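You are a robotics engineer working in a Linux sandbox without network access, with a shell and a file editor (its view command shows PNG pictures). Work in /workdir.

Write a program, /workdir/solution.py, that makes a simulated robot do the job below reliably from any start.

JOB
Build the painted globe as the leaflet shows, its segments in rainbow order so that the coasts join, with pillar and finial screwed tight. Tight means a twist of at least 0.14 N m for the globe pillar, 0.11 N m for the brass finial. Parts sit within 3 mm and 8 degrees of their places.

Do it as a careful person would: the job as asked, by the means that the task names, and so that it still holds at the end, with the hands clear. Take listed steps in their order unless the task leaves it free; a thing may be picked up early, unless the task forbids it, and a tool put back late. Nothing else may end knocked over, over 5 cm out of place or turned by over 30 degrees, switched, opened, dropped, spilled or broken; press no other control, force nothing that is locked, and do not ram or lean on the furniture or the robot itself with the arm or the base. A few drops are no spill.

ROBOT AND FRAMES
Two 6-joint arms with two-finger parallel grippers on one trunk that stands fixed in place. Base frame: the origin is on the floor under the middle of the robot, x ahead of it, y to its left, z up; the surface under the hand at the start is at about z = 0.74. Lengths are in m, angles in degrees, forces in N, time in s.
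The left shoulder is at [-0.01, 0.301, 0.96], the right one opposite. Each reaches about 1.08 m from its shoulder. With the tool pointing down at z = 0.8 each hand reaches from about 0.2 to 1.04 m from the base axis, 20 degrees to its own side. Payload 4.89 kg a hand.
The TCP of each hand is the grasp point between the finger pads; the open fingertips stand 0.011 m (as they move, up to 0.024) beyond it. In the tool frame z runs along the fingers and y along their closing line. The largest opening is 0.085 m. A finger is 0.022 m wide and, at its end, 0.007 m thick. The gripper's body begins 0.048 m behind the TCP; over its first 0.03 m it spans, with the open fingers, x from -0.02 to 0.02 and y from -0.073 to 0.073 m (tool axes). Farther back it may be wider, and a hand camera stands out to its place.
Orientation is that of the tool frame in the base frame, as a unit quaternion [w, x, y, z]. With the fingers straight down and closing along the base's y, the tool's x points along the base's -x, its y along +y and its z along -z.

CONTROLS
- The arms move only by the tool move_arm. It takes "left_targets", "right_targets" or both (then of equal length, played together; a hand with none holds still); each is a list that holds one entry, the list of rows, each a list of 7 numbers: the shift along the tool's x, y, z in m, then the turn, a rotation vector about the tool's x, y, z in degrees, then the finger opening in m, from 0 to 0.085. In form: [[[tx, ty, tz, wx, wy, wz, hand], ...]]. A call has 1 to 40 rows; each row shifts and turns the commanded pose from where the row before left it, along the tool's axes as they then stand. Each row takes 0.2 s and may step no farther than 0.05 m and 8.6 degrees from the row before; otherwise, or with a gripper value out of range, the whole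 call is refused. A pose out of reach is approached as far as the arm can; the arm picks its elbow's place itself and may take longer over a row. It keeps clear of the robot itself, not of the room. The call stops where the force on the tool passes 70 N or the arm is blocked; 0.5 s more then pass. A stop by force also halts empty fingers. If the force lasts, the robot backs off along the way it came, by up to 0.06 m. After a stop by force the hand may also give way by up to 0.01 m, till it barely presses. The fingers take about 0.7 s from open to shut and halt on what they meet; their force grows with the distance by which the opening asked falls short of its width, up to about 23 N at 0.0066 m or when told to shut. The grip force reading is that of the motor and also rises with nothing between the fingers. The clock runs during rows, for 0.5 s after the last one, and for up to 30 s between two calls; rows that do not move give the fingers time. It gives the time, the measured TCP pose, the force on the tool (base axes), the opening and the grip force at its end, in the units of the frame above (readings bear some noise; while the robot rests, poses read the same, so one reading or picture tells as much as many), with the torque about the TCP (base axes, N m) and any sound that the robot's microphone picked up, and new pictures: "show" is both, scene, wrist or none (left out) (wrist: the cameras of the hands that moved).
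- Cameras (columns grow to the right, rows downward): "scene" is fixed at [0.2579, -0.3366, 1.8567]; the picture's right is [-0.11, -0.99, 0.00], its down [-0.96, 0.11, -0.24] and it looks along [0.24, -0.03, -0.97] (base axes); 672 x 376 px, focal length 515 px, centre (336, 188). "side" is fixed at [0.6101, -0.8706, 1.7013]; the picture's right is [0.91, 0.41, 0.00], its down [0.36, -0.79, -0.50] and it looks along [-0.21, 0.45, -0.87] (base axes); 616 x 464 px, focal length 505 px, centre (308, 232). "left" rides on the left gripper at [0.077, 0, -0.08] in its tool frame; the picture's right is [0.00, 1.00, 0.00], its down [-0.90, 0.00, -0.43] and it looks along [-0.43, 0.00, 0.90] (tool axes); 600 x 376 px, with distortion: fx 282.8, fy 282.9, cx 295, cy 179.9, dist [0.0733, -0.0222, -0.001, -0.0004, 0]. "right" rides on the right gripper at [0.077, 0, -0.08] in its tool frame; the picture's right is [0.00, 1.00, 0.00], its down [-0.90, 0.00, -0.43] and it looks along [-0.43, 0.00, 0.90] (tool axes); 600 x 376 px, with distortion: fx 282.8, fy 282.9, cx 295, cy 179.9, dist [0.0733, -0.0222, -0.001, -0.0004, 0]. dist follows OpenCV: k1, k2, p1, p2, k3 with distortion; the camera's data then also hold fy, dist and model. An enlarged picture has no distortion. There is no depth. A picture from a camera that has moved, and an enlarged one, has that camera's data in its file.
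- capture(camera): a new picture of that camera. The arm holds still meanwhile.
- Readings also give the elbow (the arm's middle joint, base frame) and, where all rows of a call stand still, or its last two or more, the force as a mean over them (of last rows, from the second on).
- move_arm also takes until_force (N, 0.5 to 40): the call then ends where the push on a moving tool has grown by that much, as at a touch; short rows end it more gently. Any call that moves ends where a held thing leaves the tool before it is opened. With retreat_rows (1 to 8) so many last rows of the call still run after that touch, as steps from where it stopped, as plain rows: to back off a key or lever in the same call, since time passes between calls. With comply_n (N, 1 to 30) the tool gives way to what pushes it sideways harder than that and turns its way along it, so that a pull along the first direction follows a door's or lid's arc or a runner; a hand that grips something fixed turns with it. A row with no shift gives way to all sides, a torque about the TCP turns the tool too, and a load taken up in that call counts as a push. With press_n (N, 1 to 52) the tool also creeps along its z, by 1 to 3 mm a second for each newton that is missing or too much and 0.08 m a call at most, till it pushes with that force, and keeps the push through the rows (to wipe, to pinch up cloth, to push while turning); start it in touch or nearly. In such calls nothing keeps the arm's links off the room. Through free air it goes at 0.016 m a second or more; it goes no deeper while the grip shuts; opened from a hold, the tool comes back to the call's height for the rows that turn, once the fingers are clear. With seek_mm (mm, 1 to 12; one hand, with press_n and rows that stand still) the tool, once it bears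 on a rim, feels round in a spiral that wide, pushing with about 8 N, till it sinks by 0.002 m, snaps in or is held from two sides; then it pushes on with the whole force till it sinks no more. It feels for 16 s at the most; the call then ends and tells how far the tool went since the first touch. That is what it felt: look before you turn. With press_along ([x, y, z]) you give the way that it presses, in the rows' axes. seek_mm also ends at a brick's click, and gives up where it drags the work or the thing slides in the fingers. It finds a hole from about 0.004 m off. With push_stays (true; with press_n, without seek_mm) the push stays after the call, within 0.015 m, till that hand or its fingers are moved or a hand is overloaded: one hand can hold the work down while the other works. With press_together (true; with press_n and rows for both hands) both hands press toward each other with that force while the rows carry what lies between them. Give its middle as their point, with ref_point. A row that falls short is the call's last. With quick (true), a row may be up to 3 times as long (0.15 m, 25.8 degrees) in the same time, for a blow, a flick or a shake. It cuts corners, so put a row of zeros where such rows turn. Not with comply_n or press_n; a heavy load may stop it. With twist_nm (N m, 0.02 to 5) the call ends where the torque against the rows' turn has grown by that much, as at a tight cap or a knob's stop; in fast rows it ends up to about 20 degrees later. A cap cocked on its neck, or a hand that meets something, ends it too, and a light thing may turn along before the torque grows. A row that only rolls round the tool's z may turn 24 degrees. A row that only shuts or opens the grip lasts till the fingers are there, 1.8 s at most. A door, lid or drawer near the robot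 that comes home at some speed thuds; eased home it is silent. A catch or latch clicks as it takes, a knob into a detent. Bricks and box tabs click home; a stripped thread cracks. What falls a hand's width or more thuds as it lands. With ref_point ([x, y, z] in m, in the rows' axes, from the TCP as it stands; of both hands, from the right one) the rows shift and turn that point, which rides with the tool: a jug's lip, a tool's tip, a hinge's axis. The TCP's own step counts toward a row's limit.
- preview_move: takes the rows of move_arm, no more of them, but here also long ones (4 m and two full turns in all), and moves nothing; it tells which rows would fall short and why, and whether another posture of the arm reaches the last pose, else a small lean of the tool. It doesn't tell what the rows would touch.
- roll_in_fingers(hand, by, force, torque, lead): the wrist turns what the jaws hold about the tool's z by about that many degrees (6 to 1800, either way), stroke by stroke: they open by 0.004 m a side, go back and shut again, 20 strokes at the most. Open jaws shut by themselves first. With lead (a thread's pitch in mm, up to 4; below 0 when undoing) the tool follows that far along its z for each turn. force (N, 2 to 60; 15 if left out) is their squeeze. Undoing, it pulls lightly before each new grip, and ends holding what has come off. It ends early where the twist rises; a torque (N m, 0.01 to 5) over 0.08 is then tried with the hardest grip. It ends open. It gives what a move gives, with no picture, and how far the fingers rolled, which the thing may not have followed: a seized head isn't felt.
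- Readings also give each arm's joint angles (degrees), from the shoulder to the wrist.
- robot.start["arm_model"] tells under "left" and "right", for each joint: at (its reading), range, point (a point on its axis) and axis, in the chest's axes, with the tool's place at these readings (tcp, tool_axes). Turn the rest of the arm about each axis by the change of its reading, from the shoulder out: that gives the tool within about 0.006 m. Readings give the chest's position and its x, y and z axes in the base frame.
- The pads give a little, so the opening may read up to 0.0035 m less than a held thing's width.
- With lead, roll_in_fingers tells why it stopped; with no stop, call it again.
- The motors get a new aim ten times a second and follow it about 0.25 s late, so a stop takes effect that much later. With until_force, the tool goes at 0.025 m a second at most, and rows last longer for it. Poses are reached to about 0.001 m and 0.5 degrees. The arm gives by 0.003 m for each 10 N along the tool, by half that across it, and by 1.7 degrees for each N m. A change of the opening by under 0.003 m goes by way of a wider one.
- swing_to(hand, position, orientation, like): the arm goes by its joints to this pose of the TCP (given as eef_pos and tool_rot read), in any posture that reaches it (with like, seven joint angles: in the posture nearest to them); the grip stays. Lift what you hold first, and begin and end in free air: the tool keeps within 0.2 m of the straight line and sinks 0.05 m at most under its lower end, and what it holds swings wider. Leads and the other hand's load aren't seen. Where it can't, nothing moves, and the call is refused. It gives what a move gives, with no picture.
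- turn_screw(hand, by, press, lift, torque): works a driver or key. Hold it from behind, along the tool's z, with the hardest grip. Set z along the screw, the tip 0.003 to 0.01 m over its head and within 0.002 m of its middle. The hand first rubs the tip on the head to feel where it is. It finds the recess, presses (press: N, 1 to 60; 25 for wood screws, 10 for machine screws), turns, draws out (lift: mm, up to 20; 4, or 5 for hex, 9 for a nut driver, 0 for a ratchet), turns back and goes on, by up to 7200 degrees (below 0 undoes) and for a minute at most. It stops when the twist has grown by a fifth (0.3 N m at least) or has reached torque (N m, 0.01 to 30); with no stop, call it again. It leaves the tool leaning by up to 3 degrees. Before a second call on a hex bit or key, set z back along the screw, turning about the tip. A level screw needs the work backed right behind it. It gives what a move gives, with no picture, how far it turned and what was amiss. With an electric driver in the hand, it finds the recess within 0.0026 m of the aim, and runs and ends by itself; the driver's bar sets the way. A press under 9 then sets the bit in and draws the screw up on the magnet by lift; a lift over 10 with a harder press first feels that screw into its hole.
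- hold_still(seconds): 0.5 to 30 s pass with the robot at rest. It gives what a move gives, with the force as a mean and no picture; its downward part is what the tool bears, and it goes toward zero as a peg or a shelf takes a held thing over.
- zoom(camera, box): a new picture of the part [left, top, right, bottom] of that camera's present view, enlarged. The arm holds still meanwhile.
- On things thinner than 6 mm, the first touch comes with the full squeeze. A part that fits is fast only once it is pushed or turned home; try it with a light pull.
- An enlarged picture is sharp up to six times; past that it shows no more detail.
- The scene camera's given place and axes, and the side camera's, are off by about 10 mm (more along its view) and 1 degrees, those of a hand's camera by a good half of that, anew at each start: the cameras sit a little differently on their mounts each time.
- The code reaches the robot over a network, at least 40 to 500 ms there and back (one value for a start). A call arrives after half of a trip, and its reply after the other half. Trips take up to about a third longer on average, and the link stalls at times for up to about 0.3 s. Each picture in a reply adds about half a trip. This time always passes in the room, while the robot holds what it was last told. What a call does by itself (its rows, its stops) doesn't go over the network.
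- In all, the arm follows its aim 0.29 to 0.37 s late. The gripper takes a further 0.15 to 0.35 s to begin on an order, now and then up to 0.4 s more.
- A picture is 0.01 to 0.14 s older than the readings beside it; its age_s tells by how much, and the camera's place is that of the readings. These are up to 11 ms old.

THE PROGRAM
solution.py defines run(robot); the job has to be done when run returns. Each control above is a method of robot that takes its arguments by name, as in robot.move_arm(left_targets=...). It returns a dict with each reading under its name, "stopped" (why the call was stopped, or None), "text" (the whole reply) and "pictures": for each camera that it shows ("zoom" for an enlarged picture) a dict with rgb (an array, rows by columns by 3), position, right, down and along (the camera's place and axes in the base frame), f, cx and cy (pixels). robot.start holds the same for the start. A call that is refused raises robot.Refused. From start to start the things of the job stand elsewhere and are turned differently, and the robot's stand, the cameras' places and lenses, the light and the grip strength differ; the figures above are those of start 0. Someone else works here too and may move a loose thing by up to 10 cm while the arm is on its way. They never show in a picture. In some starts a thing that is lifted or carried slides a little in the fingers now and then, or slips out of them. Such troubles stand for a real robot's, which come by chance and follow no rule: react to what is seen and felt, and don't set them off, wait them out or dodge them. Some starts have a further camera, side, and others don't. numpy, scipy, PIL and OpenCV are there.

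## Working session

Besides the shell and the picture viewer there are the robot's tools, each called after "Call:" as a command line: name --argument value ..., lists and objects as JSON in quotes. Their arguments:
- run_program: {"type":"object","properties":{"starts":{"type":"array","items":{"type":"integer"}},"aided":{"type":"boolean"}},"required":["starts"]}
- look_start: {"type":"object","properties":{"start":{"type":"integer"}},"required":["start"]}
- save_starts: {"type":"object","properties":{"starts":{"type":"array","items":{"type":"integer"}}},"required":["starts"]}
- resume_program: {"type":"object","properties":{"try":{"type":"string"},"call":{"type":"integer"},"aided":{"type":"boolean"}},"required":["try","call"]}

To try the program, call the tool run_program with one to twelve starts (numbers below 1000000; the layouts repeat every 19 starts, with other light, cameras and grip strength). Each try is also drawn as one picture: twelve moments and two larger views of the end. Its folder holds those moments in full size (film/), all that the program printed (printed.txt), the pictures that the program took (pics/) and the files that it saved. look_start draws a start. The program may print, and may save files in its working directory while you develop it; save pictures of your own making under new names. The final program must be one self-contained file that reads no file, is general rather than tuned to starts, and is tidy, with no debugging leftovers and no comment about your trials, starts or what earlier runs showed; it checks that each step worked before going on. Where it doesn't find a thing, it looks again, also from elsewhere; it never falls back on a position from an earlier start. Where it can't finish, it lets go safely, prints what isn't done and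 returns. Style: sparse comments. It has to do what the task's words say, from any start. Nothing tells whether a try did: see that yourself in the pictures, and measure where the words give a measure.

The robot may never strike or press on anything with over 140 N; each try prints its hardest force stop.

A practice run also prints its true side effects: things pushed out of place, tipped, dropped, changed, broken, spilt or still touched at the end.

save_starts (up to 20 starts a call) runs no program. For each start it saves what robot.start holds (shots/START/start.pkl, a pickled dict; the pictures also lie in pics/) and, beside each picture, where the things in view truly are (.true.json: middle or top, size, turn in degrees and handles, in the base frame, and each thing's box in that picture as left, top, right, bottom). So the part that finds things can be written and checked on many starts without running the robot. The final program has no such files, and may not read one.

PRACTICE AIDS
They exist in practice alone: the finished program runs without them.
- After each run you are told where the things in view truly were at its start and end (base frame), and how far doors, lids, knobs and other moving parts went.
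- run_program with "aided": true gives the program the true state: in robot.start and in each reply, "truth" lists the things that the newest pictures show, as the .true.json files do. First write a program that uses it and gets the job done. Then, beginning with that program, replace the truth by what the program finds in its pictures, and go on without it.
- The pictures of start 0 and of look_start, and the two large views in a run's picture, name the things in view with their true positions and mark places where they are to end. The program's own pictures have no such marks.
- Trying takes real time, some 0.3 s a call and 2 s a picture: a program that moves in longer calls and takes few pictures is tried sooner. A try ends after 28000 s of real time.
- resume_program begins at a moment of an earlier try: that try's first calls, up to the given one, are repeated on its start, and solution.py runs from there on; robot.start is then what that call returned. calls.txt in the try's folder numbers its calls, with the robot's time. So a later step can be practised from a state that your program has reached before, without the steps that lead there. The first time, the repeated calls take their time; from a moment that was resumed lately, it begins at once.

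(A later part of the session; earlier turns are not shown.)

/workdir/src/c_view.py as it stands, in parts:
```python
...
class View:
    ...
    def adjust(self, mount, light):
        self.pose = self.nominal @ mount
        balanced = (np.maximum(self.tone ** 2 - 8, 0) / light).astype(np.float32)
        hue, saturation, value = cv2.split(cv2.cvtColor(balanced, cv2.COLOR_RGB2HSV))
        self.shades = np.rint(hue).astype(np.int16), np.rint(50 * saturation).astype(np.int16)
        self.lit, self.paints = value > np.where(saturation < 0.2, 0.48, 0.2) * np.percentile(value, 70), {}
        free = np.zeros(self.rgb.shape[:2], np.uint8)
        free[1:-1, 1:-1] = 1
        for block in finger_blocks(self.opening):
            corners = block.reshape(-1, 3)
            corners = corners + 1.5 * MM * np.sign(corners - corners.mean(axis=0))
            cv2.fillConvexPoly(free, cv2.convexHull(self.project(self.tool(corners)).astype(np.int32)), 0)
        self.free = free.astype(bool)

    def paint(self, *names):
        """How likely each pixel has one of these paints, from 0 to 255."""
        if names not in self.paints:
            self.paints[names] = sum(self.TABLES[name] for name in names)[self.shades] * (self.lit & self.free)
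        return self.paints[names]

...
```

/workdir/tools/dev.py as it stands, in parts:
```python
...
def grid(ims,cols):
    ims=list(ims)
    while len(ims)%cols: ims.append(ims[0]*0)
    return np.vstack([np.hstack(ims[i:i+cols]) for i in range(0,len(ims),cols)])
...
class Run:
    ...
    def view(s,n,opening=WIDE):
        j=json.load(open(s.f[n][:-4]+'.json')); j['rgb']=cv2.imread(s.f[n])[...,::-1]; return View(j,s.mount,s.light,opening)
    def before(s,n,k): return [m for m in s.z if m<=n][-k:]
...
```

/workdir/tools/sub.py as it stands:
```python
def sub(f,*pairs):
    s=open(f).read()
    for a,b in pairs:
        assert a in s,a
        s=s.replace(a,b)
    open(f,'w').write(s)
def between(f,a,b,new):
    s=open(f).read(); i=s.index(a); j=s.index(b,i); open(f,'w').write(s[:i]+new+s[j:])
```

```bash
cd /workdir; cat src/d_room.py src/e_find.py; cat tools/dev.py; cat tools/lg.sh
```

```text
# ---------------------------------------------------------------- what stands on the table

def plane_grid(low, high, step, z):
    x, y = np.meshgrid(np.arange(low[0], high[0], step), np.arange(low[1], high[1], step), indexing="ij")
    return np.stack([x, y, np.full(x.shape, z)], -1)


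class Leaflet:
    """A sheet that leans back on a stand; x runs from the middle of its bottom edge to the back."""
    WIDTH, HEIGHT, DEPTH, SLOPE = 0.42, 0.265, 0.195, np.tan(np.radians(30))

    def __init__(self):
        top, side = np.array([self.SLOPE, 0, 1]) * self.HEIGHT, np.array([0, self.WIDTH / 2, 0])
        self.creases = along([top - side, -side, side, top + side], 8 * MM)
        self.middle, self.bound = top / 2, 0.0

    def outline(self, eye):
        points, tangents = self.creases
        return points, unit(np.cross(tangents, points - eye))

    def distance(self, points):
        x, y, z = np.moveaxis(points, -1, 0)
        section = np.maximum.reduce([0.87 * (z * self.SLOPE - x), x + 0.15 * z - self.DEPTH, z - self.HEIGHT])
        beside = np.abs(y) - self.WIDTH / 2
        return np.where((section > 0) & (beside > 0), np.hypot(section, beside), np.maximum(section, beside))

    def hides(self, eye, points):
        normal = np.array([1, 0, -self.SLOPE])
        share = eye @ normal / ((eye - points) @ normal + 1e-12)
        hit = eye + share[..., None] * (points - eye)
        return (share > 0) & (share < 1.02) & (np.abs(hit[..., 1]) < self.WIDTH / 2) & (hit[..., 2] < self.HEIGHT)

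    def find(self, views, points, table):
        """Leaflets show as sloping planes among the points, and are then placed by their edges."""
        points = points[(points[:, 2] > table + 0.015) & (points[:, 2] < table + self.HEIGHT)] - UP * table
        random, found = np.random.default_rng(0), []
        while len(points) > 10:
            best = np.zeros(len(points), bool)
            for seed, yaw in zip(random.choice(points, 3000), random.uniform(-60, 60, 3000)):
                x, y, z = ((points - seed) @ rot_z(yaw)).T
                on = (np.abs(x - z * self.SLOPE) < 3 * MM) & (np.abs(y - random.uniform(-0.2, 0.2)) < self.WIDTH / 2)
                if on.sum() > best.sum() and np.mean(points[on, 2] > 0.11) > 0.2:
                    best, R = on, rot_z(yaw)
            if best.sum() < 10:
                break
            x, y, z = (points[best] @ R).T
            low, high = np.percentile(y, [5, 95])
            guesses = [Pose(R @ [np.median(x - z * self.SLOPE), middle, table], R)
                       for middle in np.arange(high - self.WIDTH / 2, low + self.WIDTH / 2 + 0.02, 0.02)]
            pose, support = max((fit_edges(self, guess, views, [4, 20, 0, 0, 1, 2], reach=0.014) for guess in guesses),
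                                key=lambda fit: fit[1])
            note('leaflet', best.sum(), len(guesses), round(support, 2), pose([.099, 0, 0])[:2] * 1000, round(pose.yaw, 1))  # DBG
            sure = [pose] if support > 0.5 else [guesses[0], guesses[-1]] if best.sum() > 40 else []
            points = points[~best & (self.distance(pose.local(points + UP * table)) > (0.02 if sure else -1))]
            found += sure
        return found


LEAFLET = Leaflet()


class Room:
    LOW, HIGH, CELL = np.array([0.22, -0.95]), np.array([1.0, 0.5]), 5 * MM

    def __init__(self, table, views, leaflets):
        self.table, self.leaflets = table, leaflets
        self.parts = {}
        self.ground = plane_grid(self.LOW, self.HIGH, self.CELL, table + 5 * MM)
        self.clutter = np.zeros(self.ground.shape[:2])
        grey = (self.vote(views, self.ground, "grey") > 0.6) | (self.distance(self.ground, table=False) < 0)
        gains = [np.cumsum(grey.mean(axis) - 0.35) for axis in (1, 0)]
        self.top, self.bare = np.zeros((2, *grey.shape), bool)
        self.top[tuple(slice(gain[:len(gain) // 2].argmin(), gain.argmax() + 1) for gain in gains)] = True

    def cells(self, points):
        cell = np.rint((points[..., :2] - self.LOW) / self.CELL).astype(int).clip(0, np.array(self.clutter.shape) - 1)
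        return cell[..., 0], cell[..., 1]

    def over_table(self, pose):
        return self.top[self.cells(pose.p)]

    def bodies(self, *without):
        return [(SHAPES[name], pose) for name, pose in self.parts.items() if name not in without]

    def in_sight(self, eye, points):
        hidden = [LEAFLET.hides(pose.local(eye), pose.local(points)) for pose in self.leaflets]
        return ~np.any([np.zeros(points.shape[:-1], bool), *hidden], axis=0)

    def vote(self, views, points, *paints):
        """The share of the views that show these paints at each point."""
        votes, count = 0.0, 0.5
        for view in views:
            cells = view.cells(points)
            seen = view.free[cells] & self.in_sight(view.pose.p, points)
            votes, count = votes + seen * view.paint(*paints)[cells] / 255, count + seen
        return votes / count

    def map_ground(self, views):
        """Marks where the table is bare, and guesses the height of the low things that aren't parts."""
        under = np.min([self.distance(self.ground + UP * z, table=False) for z in (0, 0.02, 0.04)], axis=0) < 7 * MM
        covered = ndimage.binary_opening((self.vote(views, self.ground, "grey") < 0.3) & ~under, np.ones((2, 2)))
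        wood = covered & (self.vote(views, self.ground, "wood") > 0.4)
        handles = covered & ndimage.binary_opening(self.vote(views, self.ground, "walnut") > 0.7)
        self.clutter = self.top * np.select([handles, ndimage.binary_erosion(wood, iterations=4), wood, covered],
                                            [0.11, 0.019, 0.01, 0.017])
        self.bare = ndimage.binary_erosion(self.top, iterations=10) & ~covered

    def distance(self, points, without=(), table=True, within=0.08):
        """From each point to the nearest thing, where that is less than within."""
        flat = points.reshape(-1, 3)
        nearest = flat[:, 2] - self.table if table else np.ones(len(flat))
        for pose in self.leaflets:
            nearest = np.minimum(nearest, LEAFLET.distance(pose.local(flat)) - 4 * MM)
        for shape, pose in self.bodies(*without):
            offset = flat - pose(shape.middle)
            near = np.flatnonzero(np.einsum("ij,ij->i", offset, offset) < (shape.bound + within) ** 2)
            if len(near):
                nearest[near] = np.minimum(nearest[near], shape.distance(pose.local(flat[near])))
        return np.minimum(nearest, within).reshape(points.shape[:-1])

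    def above_clutter(self, points):
        return points[..., 2] - self.table - self.clutter[self.cells(points)]


# ---------------------------------------------------------------- finding a part

class Finder:
    """Tries a part in the ways it can rest, wherever its telling paint shows, and keeps what looks most like it."""
    # Telling paint, where on the part that is (mm), and the tilt and roll of each way to rest.
    TRAITS = {FOOT: ("walnut", (0, 0, 20), [(0, 0)]),
              PILLAR: ("walnut", (0, 0, 25), [(0, 0), (95, 0)]),
              SOUTH: ("wood", (0, 0, 30), [(0, 0), (35, 0), (118, 0)]),
              NORTH: ("sea", (47, 0, 11), [(0, 0), (140, 0)]),
              FINIAL: ("brass", (0, 0, 12), [(0, 0), (90, 0)]),
              SEGMENT: ("own", (0, 0, 92), [(0, 0), *itertools.product((90, 62), (0, -112.5, 112.5))])}

    def __init__(self, name, room, views):
        self.name, self.shape, self.room, self.views = name, SHAPES[name], room, views
        paint, mark, self.rests = self.TRAITS[self.shape]
        self.paint, self.mark = self.paints_of(paint), np.array(mark) * MM
        self.unexplained = [view.free.astype(np.uint8) for view in views]
        for view, mask in zip(views, self.unexplained):
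            for shape, pose in room.bodies(name, "pillar"):
                cv2.fillConvexPoly(mask, cv2.convexHull(view.project(pose(shape.hull)).astype(np.int32)), 0)
        self.random = np.random.default_rng(0)

    def paints_of(self, paint):
        return {"own": (self.name,), "map": (self.name, "sea")}.get(paint, (paint,))

    def likeness(self, R, p, every=1):
        """For many poses at once, how well the pictures show each face of the part in its paint."""
        chosen = (np.arange(len(self.shape.skin[0])) % every == 0) | (self.shape.skin[2] == "own")
        points, normals, paints = (column[chosen] for column in self.shape.skin)
        match, weight = np.zeros((2, len(p), len(points)))
        middles = p + R @ self.shape.middle
        for view, unexplained in zip(self.views, self.unexplained):
            at, size = view.project(middles), np.array(view.free.shape[::-1])
            rows = np.flatnonzero((np.abs(at / size - 0.5) < 0.55).all(1) & self.room.in_sight(view.pose.p, middles))
            sight = np.einsum("ni,nij->nj", unit(view.pose.p - middles[rows]), R[rows])
            cells = view.cells(points @ R[rows].transpose(0, 2, 1) + p[rows, None])
            facing = np.maximum(sight @ normals.T - 0.1, 0) * unexplained[cells]
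            weight[rows] += facing
            for paint in set(paints):
                on = np.flatnonzero(paints == paint)
                shown = view.paint(*self.paints_of(paint))[cells[0][:, on], cells[1][:, on]]
                match[rows[:, None], on] += facing[:, on] * shown / 255
        match, weight = (column * np.where(paints == "own", 1, every) for column in (match, weight))
        telling = paints == self.TRAITS[self.shape][0]
        return ((match.sum(1) / (weight.sum(1) + 12)) ** 0.7
                * (match[:, telling].sum(1) / (weight[:, telling].sum(1) + 2)) ** 0.3)

    def resting_height(self, R):
        return self.room.table - (R[:, 2] @ self.shape.hull.T).min(axis=1)

    def rough_poses(self, tilt, roll, low, high):
        """Poses that put the telling paint where it shows, and the body where its other paints show."""
        room, shape = self.room, self.shape
        yaws = range(0, 360, 15) if shape.period == 360 or tilt or self.mark[0] else [0]
        R = np.array([rot_z(yaw) @ rot_y(tilt) @ rot_z(roll) for yaw in yaws])
        spots = plane_grid(low, high, 5 * MM, self.resting_height(R)[0] + R[0, 2] @ self.mark)
        spots = spots[ndimage.binary_dilation(room.top, iterations=10)[room.cells(spots)]]
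        votes = room.vote(self.views, spots, *self.paint) * (room.distance(spots, [self.name], table=False) > 3 * MM)
        best = np.argsort(-votes)[:min(1500, np.sum(votes > 0.03))]
        spots, votes = (np.repeat(column[best], len(R), axis=0) for column in (spots, votes))
        R = np.tile(R, (len(best), 1, 1))
        middles = spots + R @ (shape.middle - self.mark)
        paints = sorted({name for paint in set(shape.skin[2]) for name in self.paints_of(paint)})
        for share in (1, 1.7):
            votes = votes * room.vote(self.views, spots + share * (middles - spots), *paints) ** 3
        votes *= room.top[room.cells(middles)] & (room.distance(middles, [self.name], table=False) > 5 * MM)
        best = np.argsort(-votes)[:min(1500, np.sum(votes > 0))]
        R, middles, found = R[best], middles[best], []
        scores = self.likeness(R, middles - R @ shape.middle, 5)
        while len(found) < 4 and scores.max(initial=0) > 0.22:
            best = scores.argmax()
            found.append((scores[best], Pose(middles[best] - R[best] @ shape.middle, R[best])))
            scores[np.linalg.norm(middles - middles[best], axis=1) < max(shape.bound / 2, 0.025)] = 0
        return found

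    def climb(self, pose):
        wobble = np.array([1, 1, 1] if pose.tilt > 1 else [0, 0, 1])
        for scale in np.geomspace(1, 0.25, 8):
            noise = self.random.normal(size=(60, 2, 3)) * scale
            R = turn(noise[:, 0] * 12 * wobble) @ pose.R
            p = pose(self.shape.middle) + noise[:, 1] * 5 * MM - R @ self.shape.middle
            p[:, 2] = np.clip(p[:, 2], self.resting_height(R) - MM, self.resting_height(R) + 19 * MM)
            best = np.argsort(-self.likeness(R, p, 2))[:6]
            pose = Pose(p[best].mean(axis=0), Rotation.from_matrix(R[best]).mean().as_matrix())
        return pose

    def fit(self, pose, reach=8 * MM):
        views = [view for view in self.views if self.room.in_sight(view.pose.p, pose(self.shape.middle))]
        lean = 8 if pose.tilt > 3 else 1.5
        slack = [6, 6, 6, lean, lean, 10 if self.shape.period else 0]
        return max((fit_edges(self.shape, pose @ Pose(R=rot_z(yaw)), views, slack, pose @ Pose(self.shape.middle),
                              self.room.bodies(self.name), reach)
                    for yaw in ((0, 15, -15) if self.shape is SOUTH else (0,))), key=lambda fit: fit[1])

    def sharpen(self, pose):
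        """The pose fitted to the edges, and how convincing it is, from 0 to 1."""
        pose, support = self.fit(pose)
        return pose, self.likeness(pose.R[None], pose.p[None])[0] * support * (1 if pose.tilt < 4 else 0.92)

    def search(self, low=Room.LOW, high=Room.HIGH):
        rough = sorted((candidate for rest in self.rests for candidate in self.rough_poses(*rest, low, high)),
                       key=lambda candidate: -candidate[0])
        found = []
        for score, pose in rough[:12]:
            worthwhile = 0.8 * max([score for _, score in found], default=0.25)
            if score > worthwhile:
                found.append(self.sharpen(self.climb(pose)))
        return sorted(found, key=lambda candidate: -candidate[1])


import glob,pickle,sys,time,os
for f in sorted(glob.glob('/workdir/src/[a-w]_*.py')): exec(compile(open(f).read(),f,'exec'))
def note(*a):
    if os.environ.get("V"): print(*a)
def check(*a): pass
np.set_printoptions(suppress=True,linewidth=200,precision=2)
NM={'weighted globe foot':'foot','globe pillar':'pillar','south cap':'south','north cap':'north','brass finial':'finial',**{c+' globe segment':c for c in RAINBOW}}
def load(d):
    log,T=pickle.load(open(d+'/log.pkl','rb'))
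    V=[View(p,Pose(),np.ones(3),WIDE) for t,L,p in log]; tags=[NM.get(t,t) for t,L,p in log]
    S=[v for v,t in zip(V,tags) if t=='survey']
    if os.path.exists(d+'/cal.pkl'): p,R,pts=pickle.load(open(d+'/cal.pkl','rb')); m=Pose(p,R)
    else: m,pts=calibrate(S); pickle.dump((m.p,m.R,pts),open(d+'/cal.pkl','wb'))
    li=light_colour(S,plane_grid((.35,-.65),(.7,.2),.01,.74))
    for v in V: v.adjust(m,li)
    C={}
    for v,t in zip(V,tags):
        if t!='survey': C.setdefault(t,[]).append(v)
    return S,C,T,m,pts
def tpose(t):
    s=SHAPES[NM[t['name']]]; R=rot_z(t['yaw']); return Pose(np.array(t['centre'])-R@s.middle,R)
def draw(v,items,sc=2,crop=None,others=()):
    im=cv2.resize(v.rgb[...,::-1],None,fx=sc,fy=sc,interpolation=cv2.INTER_CUBIC)
    A=[]
    for shape,pose in items:
        P=pose(shape.outline(pose.local(v.pose.p))[0]); P=P[unhidden(P,v.pose.p,[(shape,pose),*others])&v.free[v.cells(P)]]
        uv=(v.project(P)+.5)*sc-.5; A.append(uv)
        for a in uv: cv2.circle(im,tuple(np.rint(a*16).astype(int)),10,(0,255,0) if shape is not SEGMENT else (255,0,255),-1,cv2.LINE_AA,4)
    if crop:
        A=np.vstack(A); c=(A.min(0)+A.max(0))/2 if len(A) else (300,200); im=cv2.getRectSubPix(im,crop,tuple(map(float,np.rint(c)-.5)))
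    return im
def grid(ims,cols):
    ims=list(ims)
    while len(ims)%cols: ims.append(ims[0]*0)
    return np.vstack([np.hstack(ims[i:i+cols]) for i in range(0,len(ims),cols)])
import json,re
class Run:
    def __init__(s,d):
        s.d=d='runs/'+d; z=[int(l.split()[0]) for l in open(d+'/calls.txt') if l.strip().endswith('zoom')]
        s.f=dict(zip(z,sorted(glob.glob(d+'/pics/*_zoom.png'),key=lambda s:int(s.split('/')[-1].split('_')[0])))); s.z=z
        s.log=open(d+'/log.txt').read().split('\n'); l=[l for l in s.log if 'survey' in l][0]; a,b=re.findall(r'\[([-\d\. e+]+)\]',l)[:2]
        s.mount=Pose(np.array(a.split(),float)*MM,turn(np.array(b.split(),float))); s.light=np.ones(3)
        s.light=light_colour([s.view(n) for n in z[2:12]],plane_grid((.35,-.65),(.7,.2),.01,.74))
    def view(s,n,opening=WIDE):
        j=json.load(open(s.f[n][:-4]+'.json')); j['rgb']=cv2.imread(s.f[n])[...,::-1]; return View(j,s.mount,s.light,opening)
    def before(s,n,k): return [m for m in s.z if m<=n][-k:]
    def lines(s,pat): return [(int(l[1:].split()[0]),l,s.log[i+1]) for i,l in enumerate(s.log) if re.search(pat,l)]
#!/bin/bash
grep -v -E '^\[[0-9]+ [0-9]+s\]   (choose )?[a-z]+ \[\(' runs/$1/log.txt | cut -c1-${2:-200}
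```

```bash
cd /workdir; for s in 1 3 5 7 9 17; do echo "== $s"; grep -E 'twist|collar' runs/023_start$s/log.txt | cut -c1-170 | awk '{a[NR]=$0} END{for(i=1;i<=NR;i++) if (i<=7 || i>NR-5) print a[i]; print NR}'; done
```

```text
== 1
[141 257s] collar 120 32
[146 264s]   twist [0.14] 0.0357 [-3.  -3.2  7.4] -71.8 {'foot': 3.0, 'north': -90.0, 'pillar': 175.0, 'finial': 147.0}
[151 268s]   twist [0.18 0.16 0.15 0.13] 0.0357 [-2.4  -1.99  8.24] -75.6 {'foot': 3.0, 'north': -90.0, 'pillar': 171.0, 'finial': 147.0}
[156 272s]   twist [0.21 0.19 0.18 0.15] 0.0357 [-2.57 -2.24  7.37] -79.6 {'foot': 3.0, 'north': -90.0, 'pillar': 167.0, 'finial': 147.0}
[800 1385s]   twist [0.1] 0.0237 [-0.9 -0.2  4.5] -115.7 {'foot': 3.0, 'north': -83.0, 'pillar': 167.0, 'finial': 162.0}
[802 1386s]   twist [0.09] 0.0237 [-1.5  1.4  4.7] -118.2 {'foot': 3.0, 'north': -84.0, 'pillar': 167.0, 'finial': 162.0}
[804 1388s]   twist [0.05] 0.023 [ 0.  -0.7  4.8] -120.6 {'foot': 3.0, 'north': -84.0, 'pillar': 167.0, 'finial': 162.0}
[825 1404s]   twist [0.17 0.13 0.14 0.12] 0.023 [-0.97  0.28  4.56] -135.6 {'foot': 3.0, 'north': -84.0, 'pillar': 167.0, 'finial': 154.0}
[830 1408s]   twist [0.18 0.19 0.14 0.08] 0.023 [-0.84 -0.05  4.56] -138.2 {'foot': 3.0, 'north': -84.0, 'pillar': 167.0, 'finial': 151.0}
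[835 1412s]   twist [0.19 0.12 0.12 0.09] 0.023 [-0.78  0.12  5.03] -140.4 {'foot': 3.0, 'north': -84.0, 'pillar': 167.0, 'finial': 149.0}
[840 1416s]   twist [0.16 0.18 0.11 0.12] 0.023 [-0.76  0.13  5.19] -142.9 {'foot': 3.0, 'north': -84.0, 'pillar': 167.0, 'finial': 147.0}
[845 1420s]   twist [0.2  0.14 0.14 0.15] 0.023 [-0.59  0.05  4.95] -145.4 {'foot': 3.0, 'north': -86.0, 'pillar': 165.0, 'finial': 145.0}
17
== 3
[138 251s] collar 120 16
[143 257s]   twist [0.15] 0.0356 [0.2 0.2 4. ] -31.1 {'foot': 87.0, 'north': -90.0, 'pillar': -179.0, 'finial': -124.0}
[148 261s]   twist [0.21 0.18 0.15 0.17] 0.0356 [ 0.11 -0.08  5.84] -35.3 {'foot': 87.0, 'north': -90.0, 'pillar': 177.0, 'finial': -124.0}
[153 266s]   twist [0.24 0.23 0.2  0.2 ] 0.0356 [-0.38  0.27  7.26] -39.1 {'foot': 87.0, 'north': -90.0, 'pillar': 173.0, 'finial': -124.0}
[688 1181s]   twist [0.09] 0.0235 [-0.6 -1.2  7.4] -130.2 {'foot': 87.0, 'north': -85.0, 'pillar': 173.0, 'finial': -109.0}
[692 1184s]   twist [0.16 0.14 0.06] 0.0235 [-0.89 -0.61  6.93] -132.8 {'foot': 87.0, 'north': -85.0, 'pillar': 173.0, 'finial': -112.0}
[697 1188s]   twist [0.15 0.16 0.12 0.06] 0.0235 [-1.25 -0.41  7.25] -135.3 {'foot': 87.0, 'north': -85.0, 'pillar': 173.0, 'finial': -114.0}
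[702 1192s]   twist [0.17 0.12 0.11 0.11] 0.0235 [-0.33 -0.27  6.65] -137.9 {'foot': 87.0, 'north': -85.0, 'pillar': 173.0, 'finial': -116.0}
[707 1196s]   twist [0.2  0.14 0.09 0.08] 0.0235 [0.17 2.24 7.07] -140.1 {'foot': 87.0, 'north': -85.0, 'pillar': 173.0, 'finial': -118.0}
[712 1200s]   twist [0.19 0.17 0.15 0.1 ] 0.0235 [-1.51  0.87  7.02] -142.6 {'foot': 87.0, 'north': -85.0, 'pillar': 173.0, 'finial': -121.0}
10
== 5
[138 282s] collar 120 32
[143 289s]   twist [0.11] 0.0354 [-1.6 -0.2  8.2] 40.4 {'foot': -98.0, 'north': -94.0, 'pillar': -111.0, 'finial': -38.0}
[145 291s]   twist [0.12] 0.0354 [-1.3 -1.8  8.3] 36.9 {'foot': -98.0, 'north': -94.0, 'pillar': -115.0, 'finial': -38.0}
[150 296s]   twist [0.26 0.18 0.17 0.17] 0.0354 [-0.54  0.26  6.74] 32.5 {'foot': -98.0, 'north': -94.0, 'pillar': -119.0, 'finial': -38.0}
[701 1342s]   twist [0.02] 0.0233 [ 0.1 -0.8  8.5] -131.8 {'foot': -99.0, 'north': -105.0, 'pillar': -119.0, 'finial': -5.0}
[703 1344s]   twist [0.01] 0.0233 [-0.6 -1.7  6.6] -134.2 {'foot': -99.0, 'north': -105.0, 'pillar': -119.0, 'finial': -7.0}
[705 1345s]   twist [0.05] 0.0233 [ 0.5 -2.5  6.7] -136.7 {'foot': -99.0, 'north': -105.0, 'pillar': -119.0, 'finial': -10.0}
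[753 1386s]   twist [0.11] 0.0232 [-0.1  0.   0.9] 171.1 {'foot': -99.0, 'north': -105.0, 'pillar': -119.0, 'finial': -28.0}
[757 1390s]   twist [0.16 0.12 0.11] 0.0232 [ 0.05 -0.04 -0.06] 168.5 {'foot': -99.0, 'north': -105.0, 'pillar': -119.0, 'finial': -30.0}
[762 1395s]   twist [0.18 0.17 0.12 0.1 ] 0.0232 [ 0.02 -0.02  0.22] 165.9 {'foot': -99.0, 'north': -106.0, 'pillar': -120.0, 'finial': -32.0}
[767 1400s]   twist [0.18 0.14 0.11 0.08] 0.0232 [0.05 0.12 0.15] 163.4 {'foot': -99.0, 'north': -107.0, 'pillar': -121.0, 'finial': -34.0}
[772 1405s]   twist [0.19 0.15 0.17 0.18] 0.0232 [-0.1  -0.08 -0.11] 161.0 {'foot': -99.0, 'north': -107.0, 'pillar': -121.0, 'finial': -36.0}
32
== 7
[146 319s] collar 120 32
[151 326s]   twist [0.12] 0.0356 [1.5 1.3 3.3] -87.9 {'foot': 140.0, 'north': -89.0, 'pillar': 33.0, 'finial': 22.0}
[154 330s]   twist [0.16 0.14] 0.0356 [-1.26  1.69  9.29] -91.8 {'foot': 140.0, 'north': -89.0, 'pillar': 29.0, 'finial': 22.0}
[159 336s]   twist [0.18 0.17 0.18 0.14] 0.0356 [-0.71  0.16  7.98] -95.7 {'foot': 140.0, 'north': -89.0, 'pillar': 25.0, 'finial': 22.0}
[164 341s]   twist [0.23 0.19 0.23 0.16] 0.0356 [0.56 0.38 4.19] -99.8 {'foot': 140.0, 'north': -89.0, 'pillar': 21.0, 'finial': 22.0}
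[732 1503s]   twist [0.1] 0.0236 [-0.5 -0.4  7.1] -118.2 {'foot': 139.0, 'north': -79.0, 'pillar': 21.0, 'finial': 39.0}
[734 1505s]   twist [0.07] 0.0236 [ 1.1 -1.5  7. ] -120.7 {'foot': 139.0, 'north': -79.0, 'pillar': 21.0, 'finial': 38.0}
[742 1513s]   twist [0.16 0.08] 0.0232 [ 0.42 -1.5   6.71] -128.2 {'foot': 139.0, 'north': -79.0, 'pillar': 21.0, 'finial': 34.0}
[747 1518s]   twist [0.2  0.1  0.09 0.05] 0.0232 [ 0.56 -1.47  6.82] -130.7 {'foot': 139.0, 'north': -79.0, 'pillar': 21.0, 'finial': 31.0}
[752 1524s]   twist [0.2  0.16 0.11 0.07] 0.0232 [ 0.31 -0.99  7.23] -133.3 {'foot': 139.0, 'north': -79.0, 'pillar': 21.0, 'finial': 29.0}
[757 1529s]   twist [0.16 0.14 0.11 0.1 ] 0.0232 [ 0.78 -1.04  6.83] -135.4 {'foot': 139.0, 'north': -79.0, 'pillar': 21.0, 'finial': 28.0}
[762 1534s]   twist [0.18 0.19 0.17 0.12] 0.0232 [-2.54 -1.79  5.45] -137.9 {'foot': 139.0, 'north': -79.0, 'pillar': 21.0, 'finial': 26.0}
14
== 9
[214 385s] collar 120 32
[220 392s]   twist [0.2  0.11] 0.0357 [-4.2  -0.76  2.87] 88.4 {'foot': -111.0, 'north': -87.0, 'pillar': 173.0, 'finial': 72.0}
[225 396s]   twist [0.22 0.17 0.16 0.16] 0.0357 [-4.3  -0.43  2.82] 84.7 {'foot': -112.0, 'north': -87.0, 'pillar': 169.0, 'finial': 72.0}
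[230 401s]   twist [0.22 0.24 0.23 0.21] 0.0357 [-0.95 -0.22  3.49] 80.7 {'foot': -112.0, 'north': -87.0, 'pillar': 165.0, 'finial': 72.0}
[745 1306s]   twist [0.15 0.09] 0.0237 [-1.38 -0.52  6.8 ] -115.4 {'foot': -112.0, 'north': -86.0, 'pillar': 165.0, 'finial': 87.0}
[750 1310s]   twist [0.15 0.13 0.15 0.16] 0.0237 [-1.52 -0.13  8.76] -118.2 {'foot': -112.0, 'north': -87.0, 'pillar': 165.0, 'finial': 84.0}
[755 1314s]   twist [0.19 0.18 0.17 0.17] 0.0237 [-1.71 -0.68  9.03] -120.5 {'foot': -112.0, 'north': -87.0, 'pillar': 165.0, 'finial': 82.0}
7
== 17
[135 262s] collar 120 32
[140 268s]   twist [0.09] 0.0347 [-0.3  0.6  8. ] -47.9 {'foot': -91.0, 'north': -90.0, 'pillar': 89.0, 'finial': 73.0}
[142 270s]   twist [0.12] 0.0347 [1.6 0.5 7.8] -51.7 {'foot': -91.0, 'north': -90.0, 'pillar': 85.0, 'finial': 73.0}
[144 271s]   twist [0.15] 0.0347 [3.6 4.7 4.3] -55.7 {'foot': -91.0, 'north': -90.0, 'pillar': 81.0, 'finial': 73.0}
[146 272s]   twist [0.14] 0.0347 [3.2 4.7 8.8] -59.8 {'foot': -91.0, 'north': -90.0, 'pillar': 77.0, 'finial': 73.0}
[151 277s]   twist [0.22 0.23 0.19 0.21] 0.0347 [2.49 2.74 4.43] -63.7 {'foot': -91.0, 'north': -90.0, 'pillar': 73.0, 'finial': 73.0}
[678 1182s]   twist [0.05] 0.0235 [0.1 1.6 7.2] -137.8 {'foot': -91.0, 'north': -90.0, 'pillar': 73.0, 'finial': 98.0}
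[687 1188s]   twist [0.13 0.09] 0.0235 [-1.22  0.05  7.2 ] -147.7 {'foot': -91.0, 'north': -90.0, 'pillar': 73.0, 'finial': 89.0}
[692 1193s]   twist [0.18 0.13 0.08 0.09] 0.0235 [-0.17 -0.58  6.88] -150.3 {'foot': -91.0, 'north': -90.0, 'pillar': 73.0, 'finial': 86.0}
[697 1197s]   twist [0.13 0.14 0.14 0.13] 0.0235 [-1.57  0.17  7.25] -152.9 {'foot': -91.0, 'north': -90.0, 'pillar': 73.0, 'finial': 84.0}
[702 1201s]   twist [0.16 0.12 0.14 0.13] 0.0235 [-0.4   2.1   7.19] -155.0 {'foot': -91.0, 'north': -90.0, 'pillar': 73.0, 'finial': 82.0}
[707 1205s]   twist [0.2  0.15 0.15 0.15] 0.0235 [-2.44  0.31  9.56] -157.5 {'foot': -91.0, 'north': -91.0, 'pillar': 72.0, 'finial': 80.0}
15
```

```bash
cd /workdir; grep -n -E 'purple|Looking' runs/023_start10/log.txt | cut -c1-220 | tail -30; cat tools/pic.py
```

```text
11:[40 66s]   purple [([0.634, 0.039, 0.749], 89, 0.32), ([0.608, -0.009, 0.782], 102, 0.16)]
16:[49 109s]   choose purple [([0.634, 0.039, 0.751], 90, 0.47), ([0.634, 0.039, 0.751], 90, 0.47), ([0.606, 0.006, 0.803], 116, 0.12)]
17:[58 123s]   choose purple [([0.606, -0.011, 0.787], 110, 0.1), ([0.685, 0.078, 0.744], 2, 0.17), ([0.655, 0.145, 0.752], 42, 0.11)]
136:Looking again: green slipped out of the fingers
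144:[471 906s]   purple [([0.634, 0.039, 0.748], 89, 0.37), ([0.634, 0.039, 0.749], 89, 0.37)]
173:[509 958s]   choose purple [([0.634, 0.039, 0.75], 90, 0.55), ([0.634, 0.039, 0.75], 90, 0.55), ([0.609, 0.03, 0.808], 135, 0.11)]
174:[518 973s]   choose purple [([0.622, 0.008, 0.779], 105, 0.13), ([0.61, -0.003, 0.8], 118, 0.15), ([0.626, 0.042, 0.753], 67, 0.13)]
230:Looking again: blue slipped out of the fingers
236:[712 1313s]   purple [([0.634, 0.039, 0.749], 89, 0.34), ([0.634, 0.039, 0.749], 89, 0.34)]
239:[721 1338s]   choose purple [([0.634, 0.039, 0.75], 90, 0.49), ([0.634, 0.039, 0.75], 90, 0.45), ([0.611, 0.012, 0.791], 107, 0.12)]
240:[730 1353s]   choose purple [([0.621, 0.011, 0.781], 100, 0.1), ([0.704, 0.075, 0.747], 1, 0.11), ([0.601, 0.005, 0.796], 116, 0.09)]
248:Looking again: blue slipped out of the fingers
255:[803 1481s]   purple [([0.634, 0.039, 0.749], 89, 0.3), ([0.619, 0.008, 0.778], 100, 0.16)]
277:[836 1529s]   choose purple [([0.634, 0.039, 0.75], 90, 0.58), ([0.634, 0.039, 0.75], 90, 0.58), ([0.607, 0.031, 0.808], 132, 0.12)]
278:[845 1543s]   choose purple [([0.62, 0.009, 0.778], 103, 0.13), ([0.626, 0.013, 0.78], 94, 0.13), ([0.635, -0.006, 0.811], 128, 0.13)]
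279:[854 1557s]   choose purple [([0.575, 0.003, 0.787], 94, 0.0), ([0.67, 0.152, 0.761], 52, 0.16), ([0.694, 0.073, 0.739], 1, 0.16)]
309:[954 1741s] locate purple 3 0.43 [633.42  39.03 750.  ] 90.0
311:Looking again: purple is not where it was
316:[991 1802s]   purple [([0.634, 0.039, 0.749], 89, 0.37), ([0.634, 0.039, 0.749], 89, 0.37)]
319:[1000 1827s]   choose purple [([0.634, 0.039, 0.75], 90, 0.49), ([0.634, 0.039, 0.75], 90, 0.49), ([0.606, 0.002, 0.791], 109, 0.12)]
320:[1009 1841s]   choose purple [([0.631, 0.005, 0.781], 108, 0.09), ([0.706, 0.074, 0.749], 1, 0.12), ([0.612, 0.014, 0.778], 95, 0.1)]
321:[1018 1854s]   choose purple [([0.599, -0.016, 0.764], 81, 0.0), ([0.636, -0.01, 0.803], 122, 0.14), ([0.607, 0.004, 0.801], 120, 0.13)]
324:[1046 1909s] locate purple 3 0.39 [633.45  38.88 749.77] 89.9
326:Looking again: purple is not where it was
327:Not done: purple, pink, north, finial
import sys,glob
d='runs/'+sys.argv[1]; z=[int(l.split()[0]) for l in open(d+'/calls.txt') if l.strip().endswith('zoom')]; f=sorted(glob.glob(d+'/pics/*_zoom.png'),key=lambda s:int(s.split('/')[-1].split('_')[0]))
if len(z)!=len(f): print('count',len(z),len(f),file=sys.stderr)
print(' '.join(f[z.index(int(n))] for n in sys.argv[2:]))
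```

```bash
cd /workdir; export OMP_NUM_THREADS=1 OPENBLAS_NUM_THREADS=1; cat > t14.py <<'E'
exec(open('tools/dev.py').read())
r=Run('023_start10')
ims=[]
for n in (954,1046):
    V=[r.view(m) for m in r.before(n,3)]
    for v in V:
        ims.append(cv2.resize(v.rgb[...,::-1],(400,300)))
    for v in V:
        ims.append(cv2.resize(np.dstack([v.paint('sea'),v.paint('wood'),v.paint('purple')]).astype(np.uint8),(400,300)))
cv2.imwrite('o.png',grid(ims,3))
print(r.light)
E
python t14.py
```

```text
[1.04 1.   0.86]
```

View /workdir/o.png

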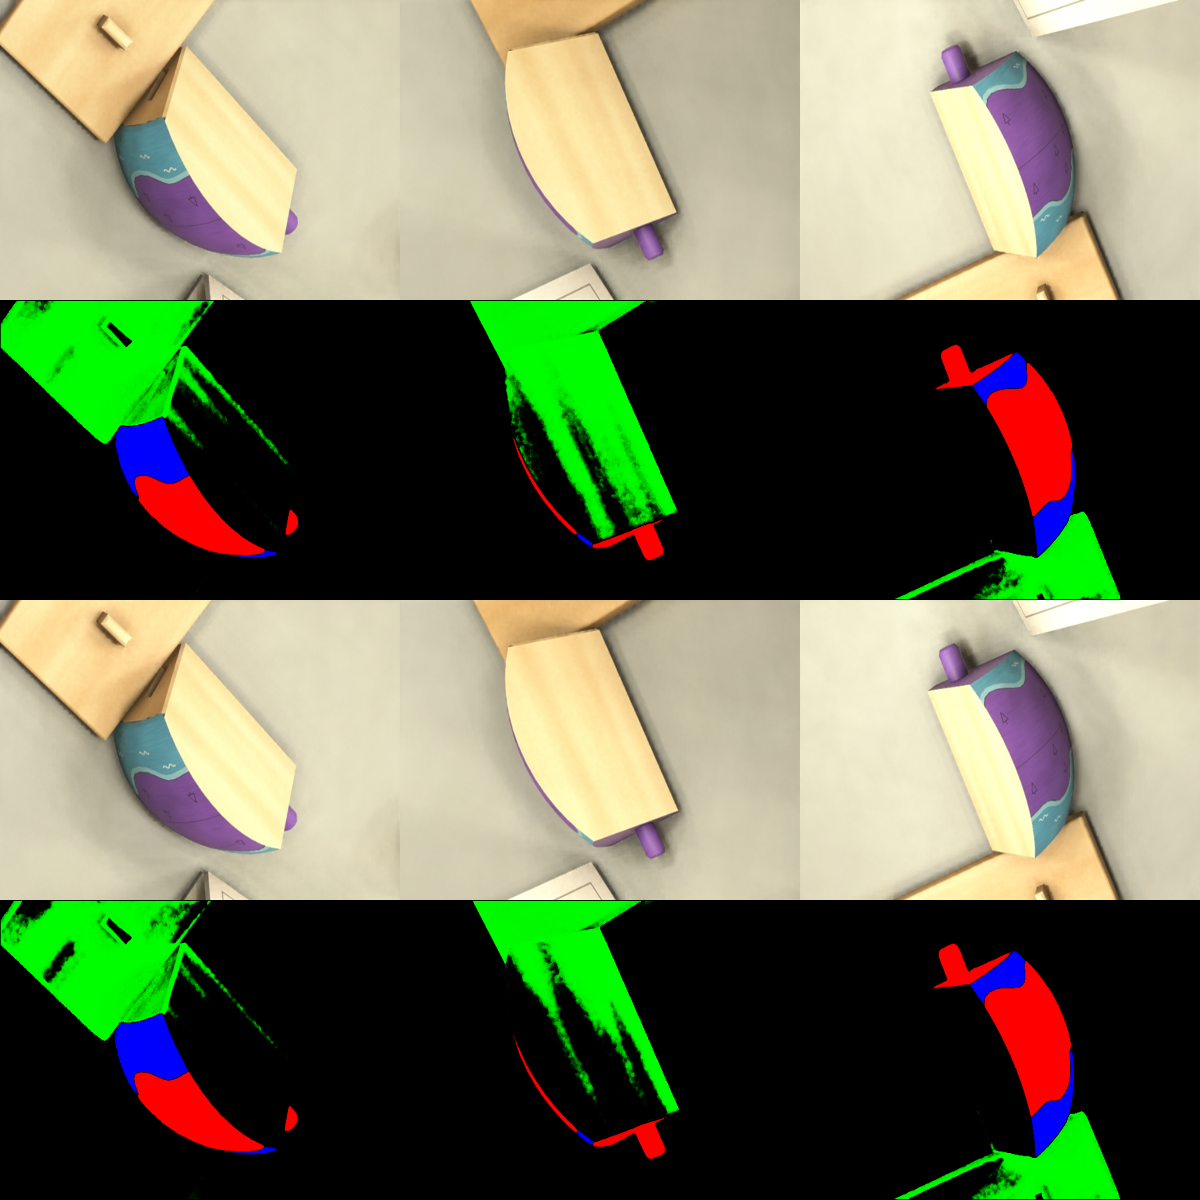

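```bash
cd /workdir; export OMP_NUM_THREADS=1 OPENBLAS_NUM_THREADS=1; python - <<'E'
exec(open('tools/sub.py').read())
sub('src/c_view.py',
('''        hue, saturation, value = cv2.split(cv2.cvtColor(balanced, cv2.COLOR_RGB2HSV))
        self.shades = np.rint(hue).astype(np.int16), np.rint(50 * saturation).astype(np.int16)
''','''        # Where red is overexposed, its true level may be any of several.
        glare, self.shades = self.rgb[..., :1] > 249, []
        for gain in (1.28, 1.17, 1.08, 1) if glare.any() else (1,):
            colours = np.where(glare, balanced * np.float32([gain, 1, 1]), balanced)
            hue, saturation, value = cv2.split(cv2.cvtColor(colours, cv2.COLOR_RGB2HSV))
            self.shades.append((np.rint(hue).astype(np.int16), np.rint(50 * saturation).astype(np.int8)))
'''),
('''            self.paints[names] = sum(self.TABLES[name] for name in names)[self.shades] * (self.lit & self.free)
''','''            table = sum(self.TABLES[name] for name in names)
            self.paints[names] = np.max([table[shade] for shade in self.shades], axis=0) * (self.lit & self.free)
'''))
E
python t14.py; python -c "
import cv2; a=cv2.imread('o.png'); cv2.imwrite('o.png',cv2.resize(a,None,fx=.5,fy=.5,interpolation=cv2.INTER_AREA))"; ls runs/023_start0/film; grep -n STOP runs/023_start0/log.txt | cut -c1-220 | tail -8; cat t8.py | head -50
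```

```text
[1.04 1.   0.86]
00_0s.png
01_35s.png
02_119s.png
03_174s.png
04_280s.png
05_392s.png
06_610s.png
07_843s.png
08_1046s.png
09_1225s.png
10_1512s.png
11_1714s.png
42:[127 235s] STOP stopped in row 10 (right hand): the torque grew by the amount asked; the commanded pose is now the m [0.4 0.6 0.9] [ 0.54 -0.27  0.94]
83:[269 486s] STOP stopped in row 29 (right hand): the held thing left the tool; the commanded pose is now the measured [ 0.3 -0.3 -0.1] [0.47 0.04 0.96]
232:[783 1370s] STOP stopped in row 10 (right hand): the arm was blocked (forearm on something outside); the commanded po [-0.2  0.4 -0.4] [ 0.57 -0.14  0.79]
243:[853 1485s] STOP stopped in row 10 (right hand): the arm was blocked (forearm on something outside); the commanded po [0.2 0.1 0.8] [ 0.58 -0.15  0.79]
254:[923 1599s] STOP stopped in row 10 (right hand): the arm was blocked (forearm on something outside); the commanded po [ 1.  -1.2  0.1] [ 0.57 -0.14  0.79]
265:[993 1708s] STOP stopped in row 10 (right hand): the arm was blocked (forearm on something outside); the commanded po [ 0.1 -0.3  0.2] [ 0.58 -0.14  0.79]cat: t8.py: No such file or directory
```

View /workdir/o.png

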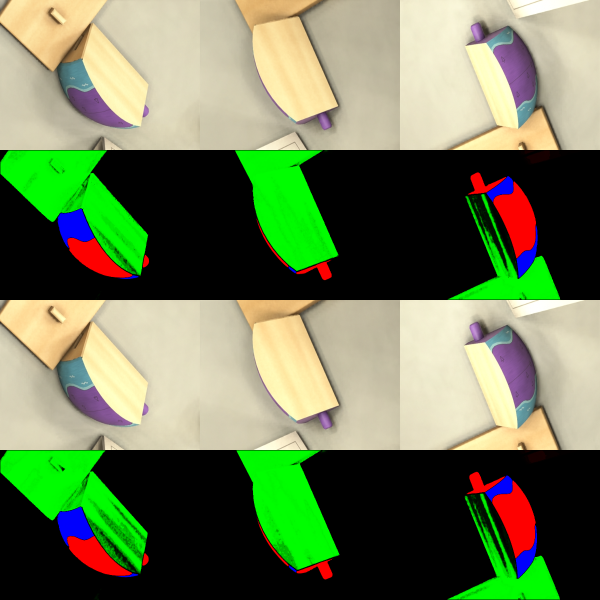

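```bash
cd /workdir; export OMP_NUM_THREADS=1 OPENBLAS_NUM_THREADS=1; python - <<'E'
exec(open('tools/sub.py').read())
sub('src/c_view.py',
('''        # Where red is overexposed, its true level may be any of several.
        glare, self.shades = self.rgb[..., :1] > 249, []
''','''        # Where red or green is overexposed, its true level may be any of several.
        glare, self.shades = self.rgb > (249, 240, 255), []
'''),
("np.float32([gain, 1, 1])","np.float32([gain, gain ** 0.4, 1])"))
E
python t14.py; python -c "
import cv2; a=cv2.imread('o.png'); cv2.imwrite('o.png',cv2.resize(a[:600],None,fx=.5,fy=.5,interpolation=cv2.INTER_AREA))"; ls tools *.py; cat tools/t8.py tools/t13.py
```

```text
[1.04 1.   0.86]
solution.py
t14.py

tools:
ba.py
build.sh
cal0.py
dev.py
lg.sh
mont.py
pic.py
plot.py
rect.py
sub.py
t1.py
t10.py
t11.py
t12.py
t13.py
t2.py
t3.py
t4.py
t5.py
t6.py
t7.py
t8.py
t9.py
tab.py
tab2.py
exec(open('tools/dev.py').read())
class FA(Arm):
    def __init__(s,start):
        s.side='right'; s.reply=start; s.base=np.array(start["chest position"])+start["arm_model"]['right']["point"][0]
        s.mount,s.light,s.bias,s.opening=Pose(),np.ones(3),np.zeros(3),WIDE; s.aim=Pose([.5,-.3,1.1],tool_down(0))
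for d in sys.argv[1:]:
    lay=int(d.split('start')[1])%19
    S,C,T,m,pts=load(d); room=Room(.74,S,[Pose(*v) for v in pickle.load(open(d+'/leaf.pkl','rb'))])
    room.parts={n:Pose(*v) for n,v in pickle.load(open(d+'/parts.pkl','rb')).items()}; room.map_ground(S)
    arm=FA(pickle.load(open(f'shots/{lay}/start.pkl','rb'))); P=Planner(arm,room)
    globe=Pose(room.parts['foot'].p,rot_z(225)); print(d,lay,globe.p)
    for n in list(SEATS)[1:]:
        if n not in room.parts: print('  ',n,'missing'); continue
        t0=time.time(); vp=list(itertools.islice(P.viewpoints(room.parts[n](SHAPES[n].hull),[n],[]),3)); t1=time.time()
        g=P.grasp_to_fit(n,globe@SEATS[n]); t2=time.time(); o=''
        if not g:
            r=next(P.regrasps(n),None)
            o=f'REGRASP tilt {room.parts[n].tilt:.0f} '+(f'lean {r[0].lean} contact {r[0].contact} tool {180-(room.parts[n]@r[0].pose).tilt:.0f} place {r[1].p} {r[1].tilt:.0f}' if r else 'NONE')+f' {time.time()-t2:.1f}s'
        else:
            w=next(P.routes(arm.aim,(room.parts[n]@g.pose).backed(.035),g.opening),None); o=f'open {g.opening} route {bool(w)}'
        if n=='pillar':
            room.parts[n]=globe@SEATS[n]; t3=time.time(); o+=f' collar {len(list(P.collar_grips(32)))} {len(list(P.collar_grips(16)))} {time.time()-t3:.1f}s'
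        if not g or not w or n=='pillar' or len(vp)<3: print('  ',n,len(vp),f'{t1-t0:.1f}s {t2-t1:.1f}s',o)
        room.parts[n]=globe@SEATS[n]
exec(open('tools/t8.py').read().split('for d in sys')[0])
rng=np.random.default_rng(int(sys.argv[1])); out=[]
for d in sys.argv[3:]:
    lay=int(d.split('start')[1])%19
    S,C,T,m,pts=load(d); room=Room(.74,S,[Pose(*v) for v in pickle.load(open(d+'/leaf.pkl','rb'))])
    P0={n:Pose(*v) for n,v in pickle.load(open(d+'/parts.pkl','rb')).items()}; room.parts=dict(P0); room.map_ground(S)
    arm=FA(pickle.load(open(f'shots/{lay}/start.pkl','rb'))); P=Planner(arm,room); globe=Pose(P0['foot'].p,rot_z(225)); names=list(SEATS)
    for k in range(int(sys.argv[2])):
        n=RAINBOW[rng.integers(8)]; room.parts={o:(globe@SEATS[o] if names.index(o)<names.index(n) else P0[o]) for o in names if o!=n}
        while 1:
            u=0 if rng.random()<.5 else rng.random(); c=P0[n].p+u*(globe.p-P0[n].p)+rng.normal(size=3)*.06
            R=rot_z(rng.uniform(0,360))@rot_y(90)@rot_z(rng.choice([0,0,112.5,-112.5])); p=P.resting(SEGMENT,c,R); b=p(SEGMENT.hull)
            if room.above_clutter(b).min()<0: p=p.shifted(UP*.01)
            if room.top[room.cells(b)].all() and room.distance(b,table=False).min()>0 and room.above_clutter(b).min()>-.002: break
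        room.parts[n]=p; t0=time.time(); r=next(P.regrasps(n),None)
        res='stand' if r and r[1].tilt<5 else 'lay' if r else 'none'
        if not r:
            h=p(UP*.1)
            if any(any(P.supposing(o).regrasps(n)) for o in names[names.index(n)+1:] if SHAPES[o].distance(room.parts[o].local(h))<.15): res='unblock'
            elif hasattr(P,'drags') and any(P.drags(n)): res='drag'
            else: print(lay,n,'knob',h,'axis',round(heading(p.R[:,2])),'back' if p.R[2,0]<-.9 else 'flank','leaf',round(min(LEAFLET.distance(l.local(h)) for l in room.leaflets)*1000),'globe',round(np.linalg.norm((h-globe.p)[:2])*1000),'clut',room.clutter[room.cells(h)],'grasps',len(list(P.slanting_grasps(n))),f'{time.time()-t0:.0f}s',flush=True)
        out.append(res)
import collections; print(collections.Counter(out))
```

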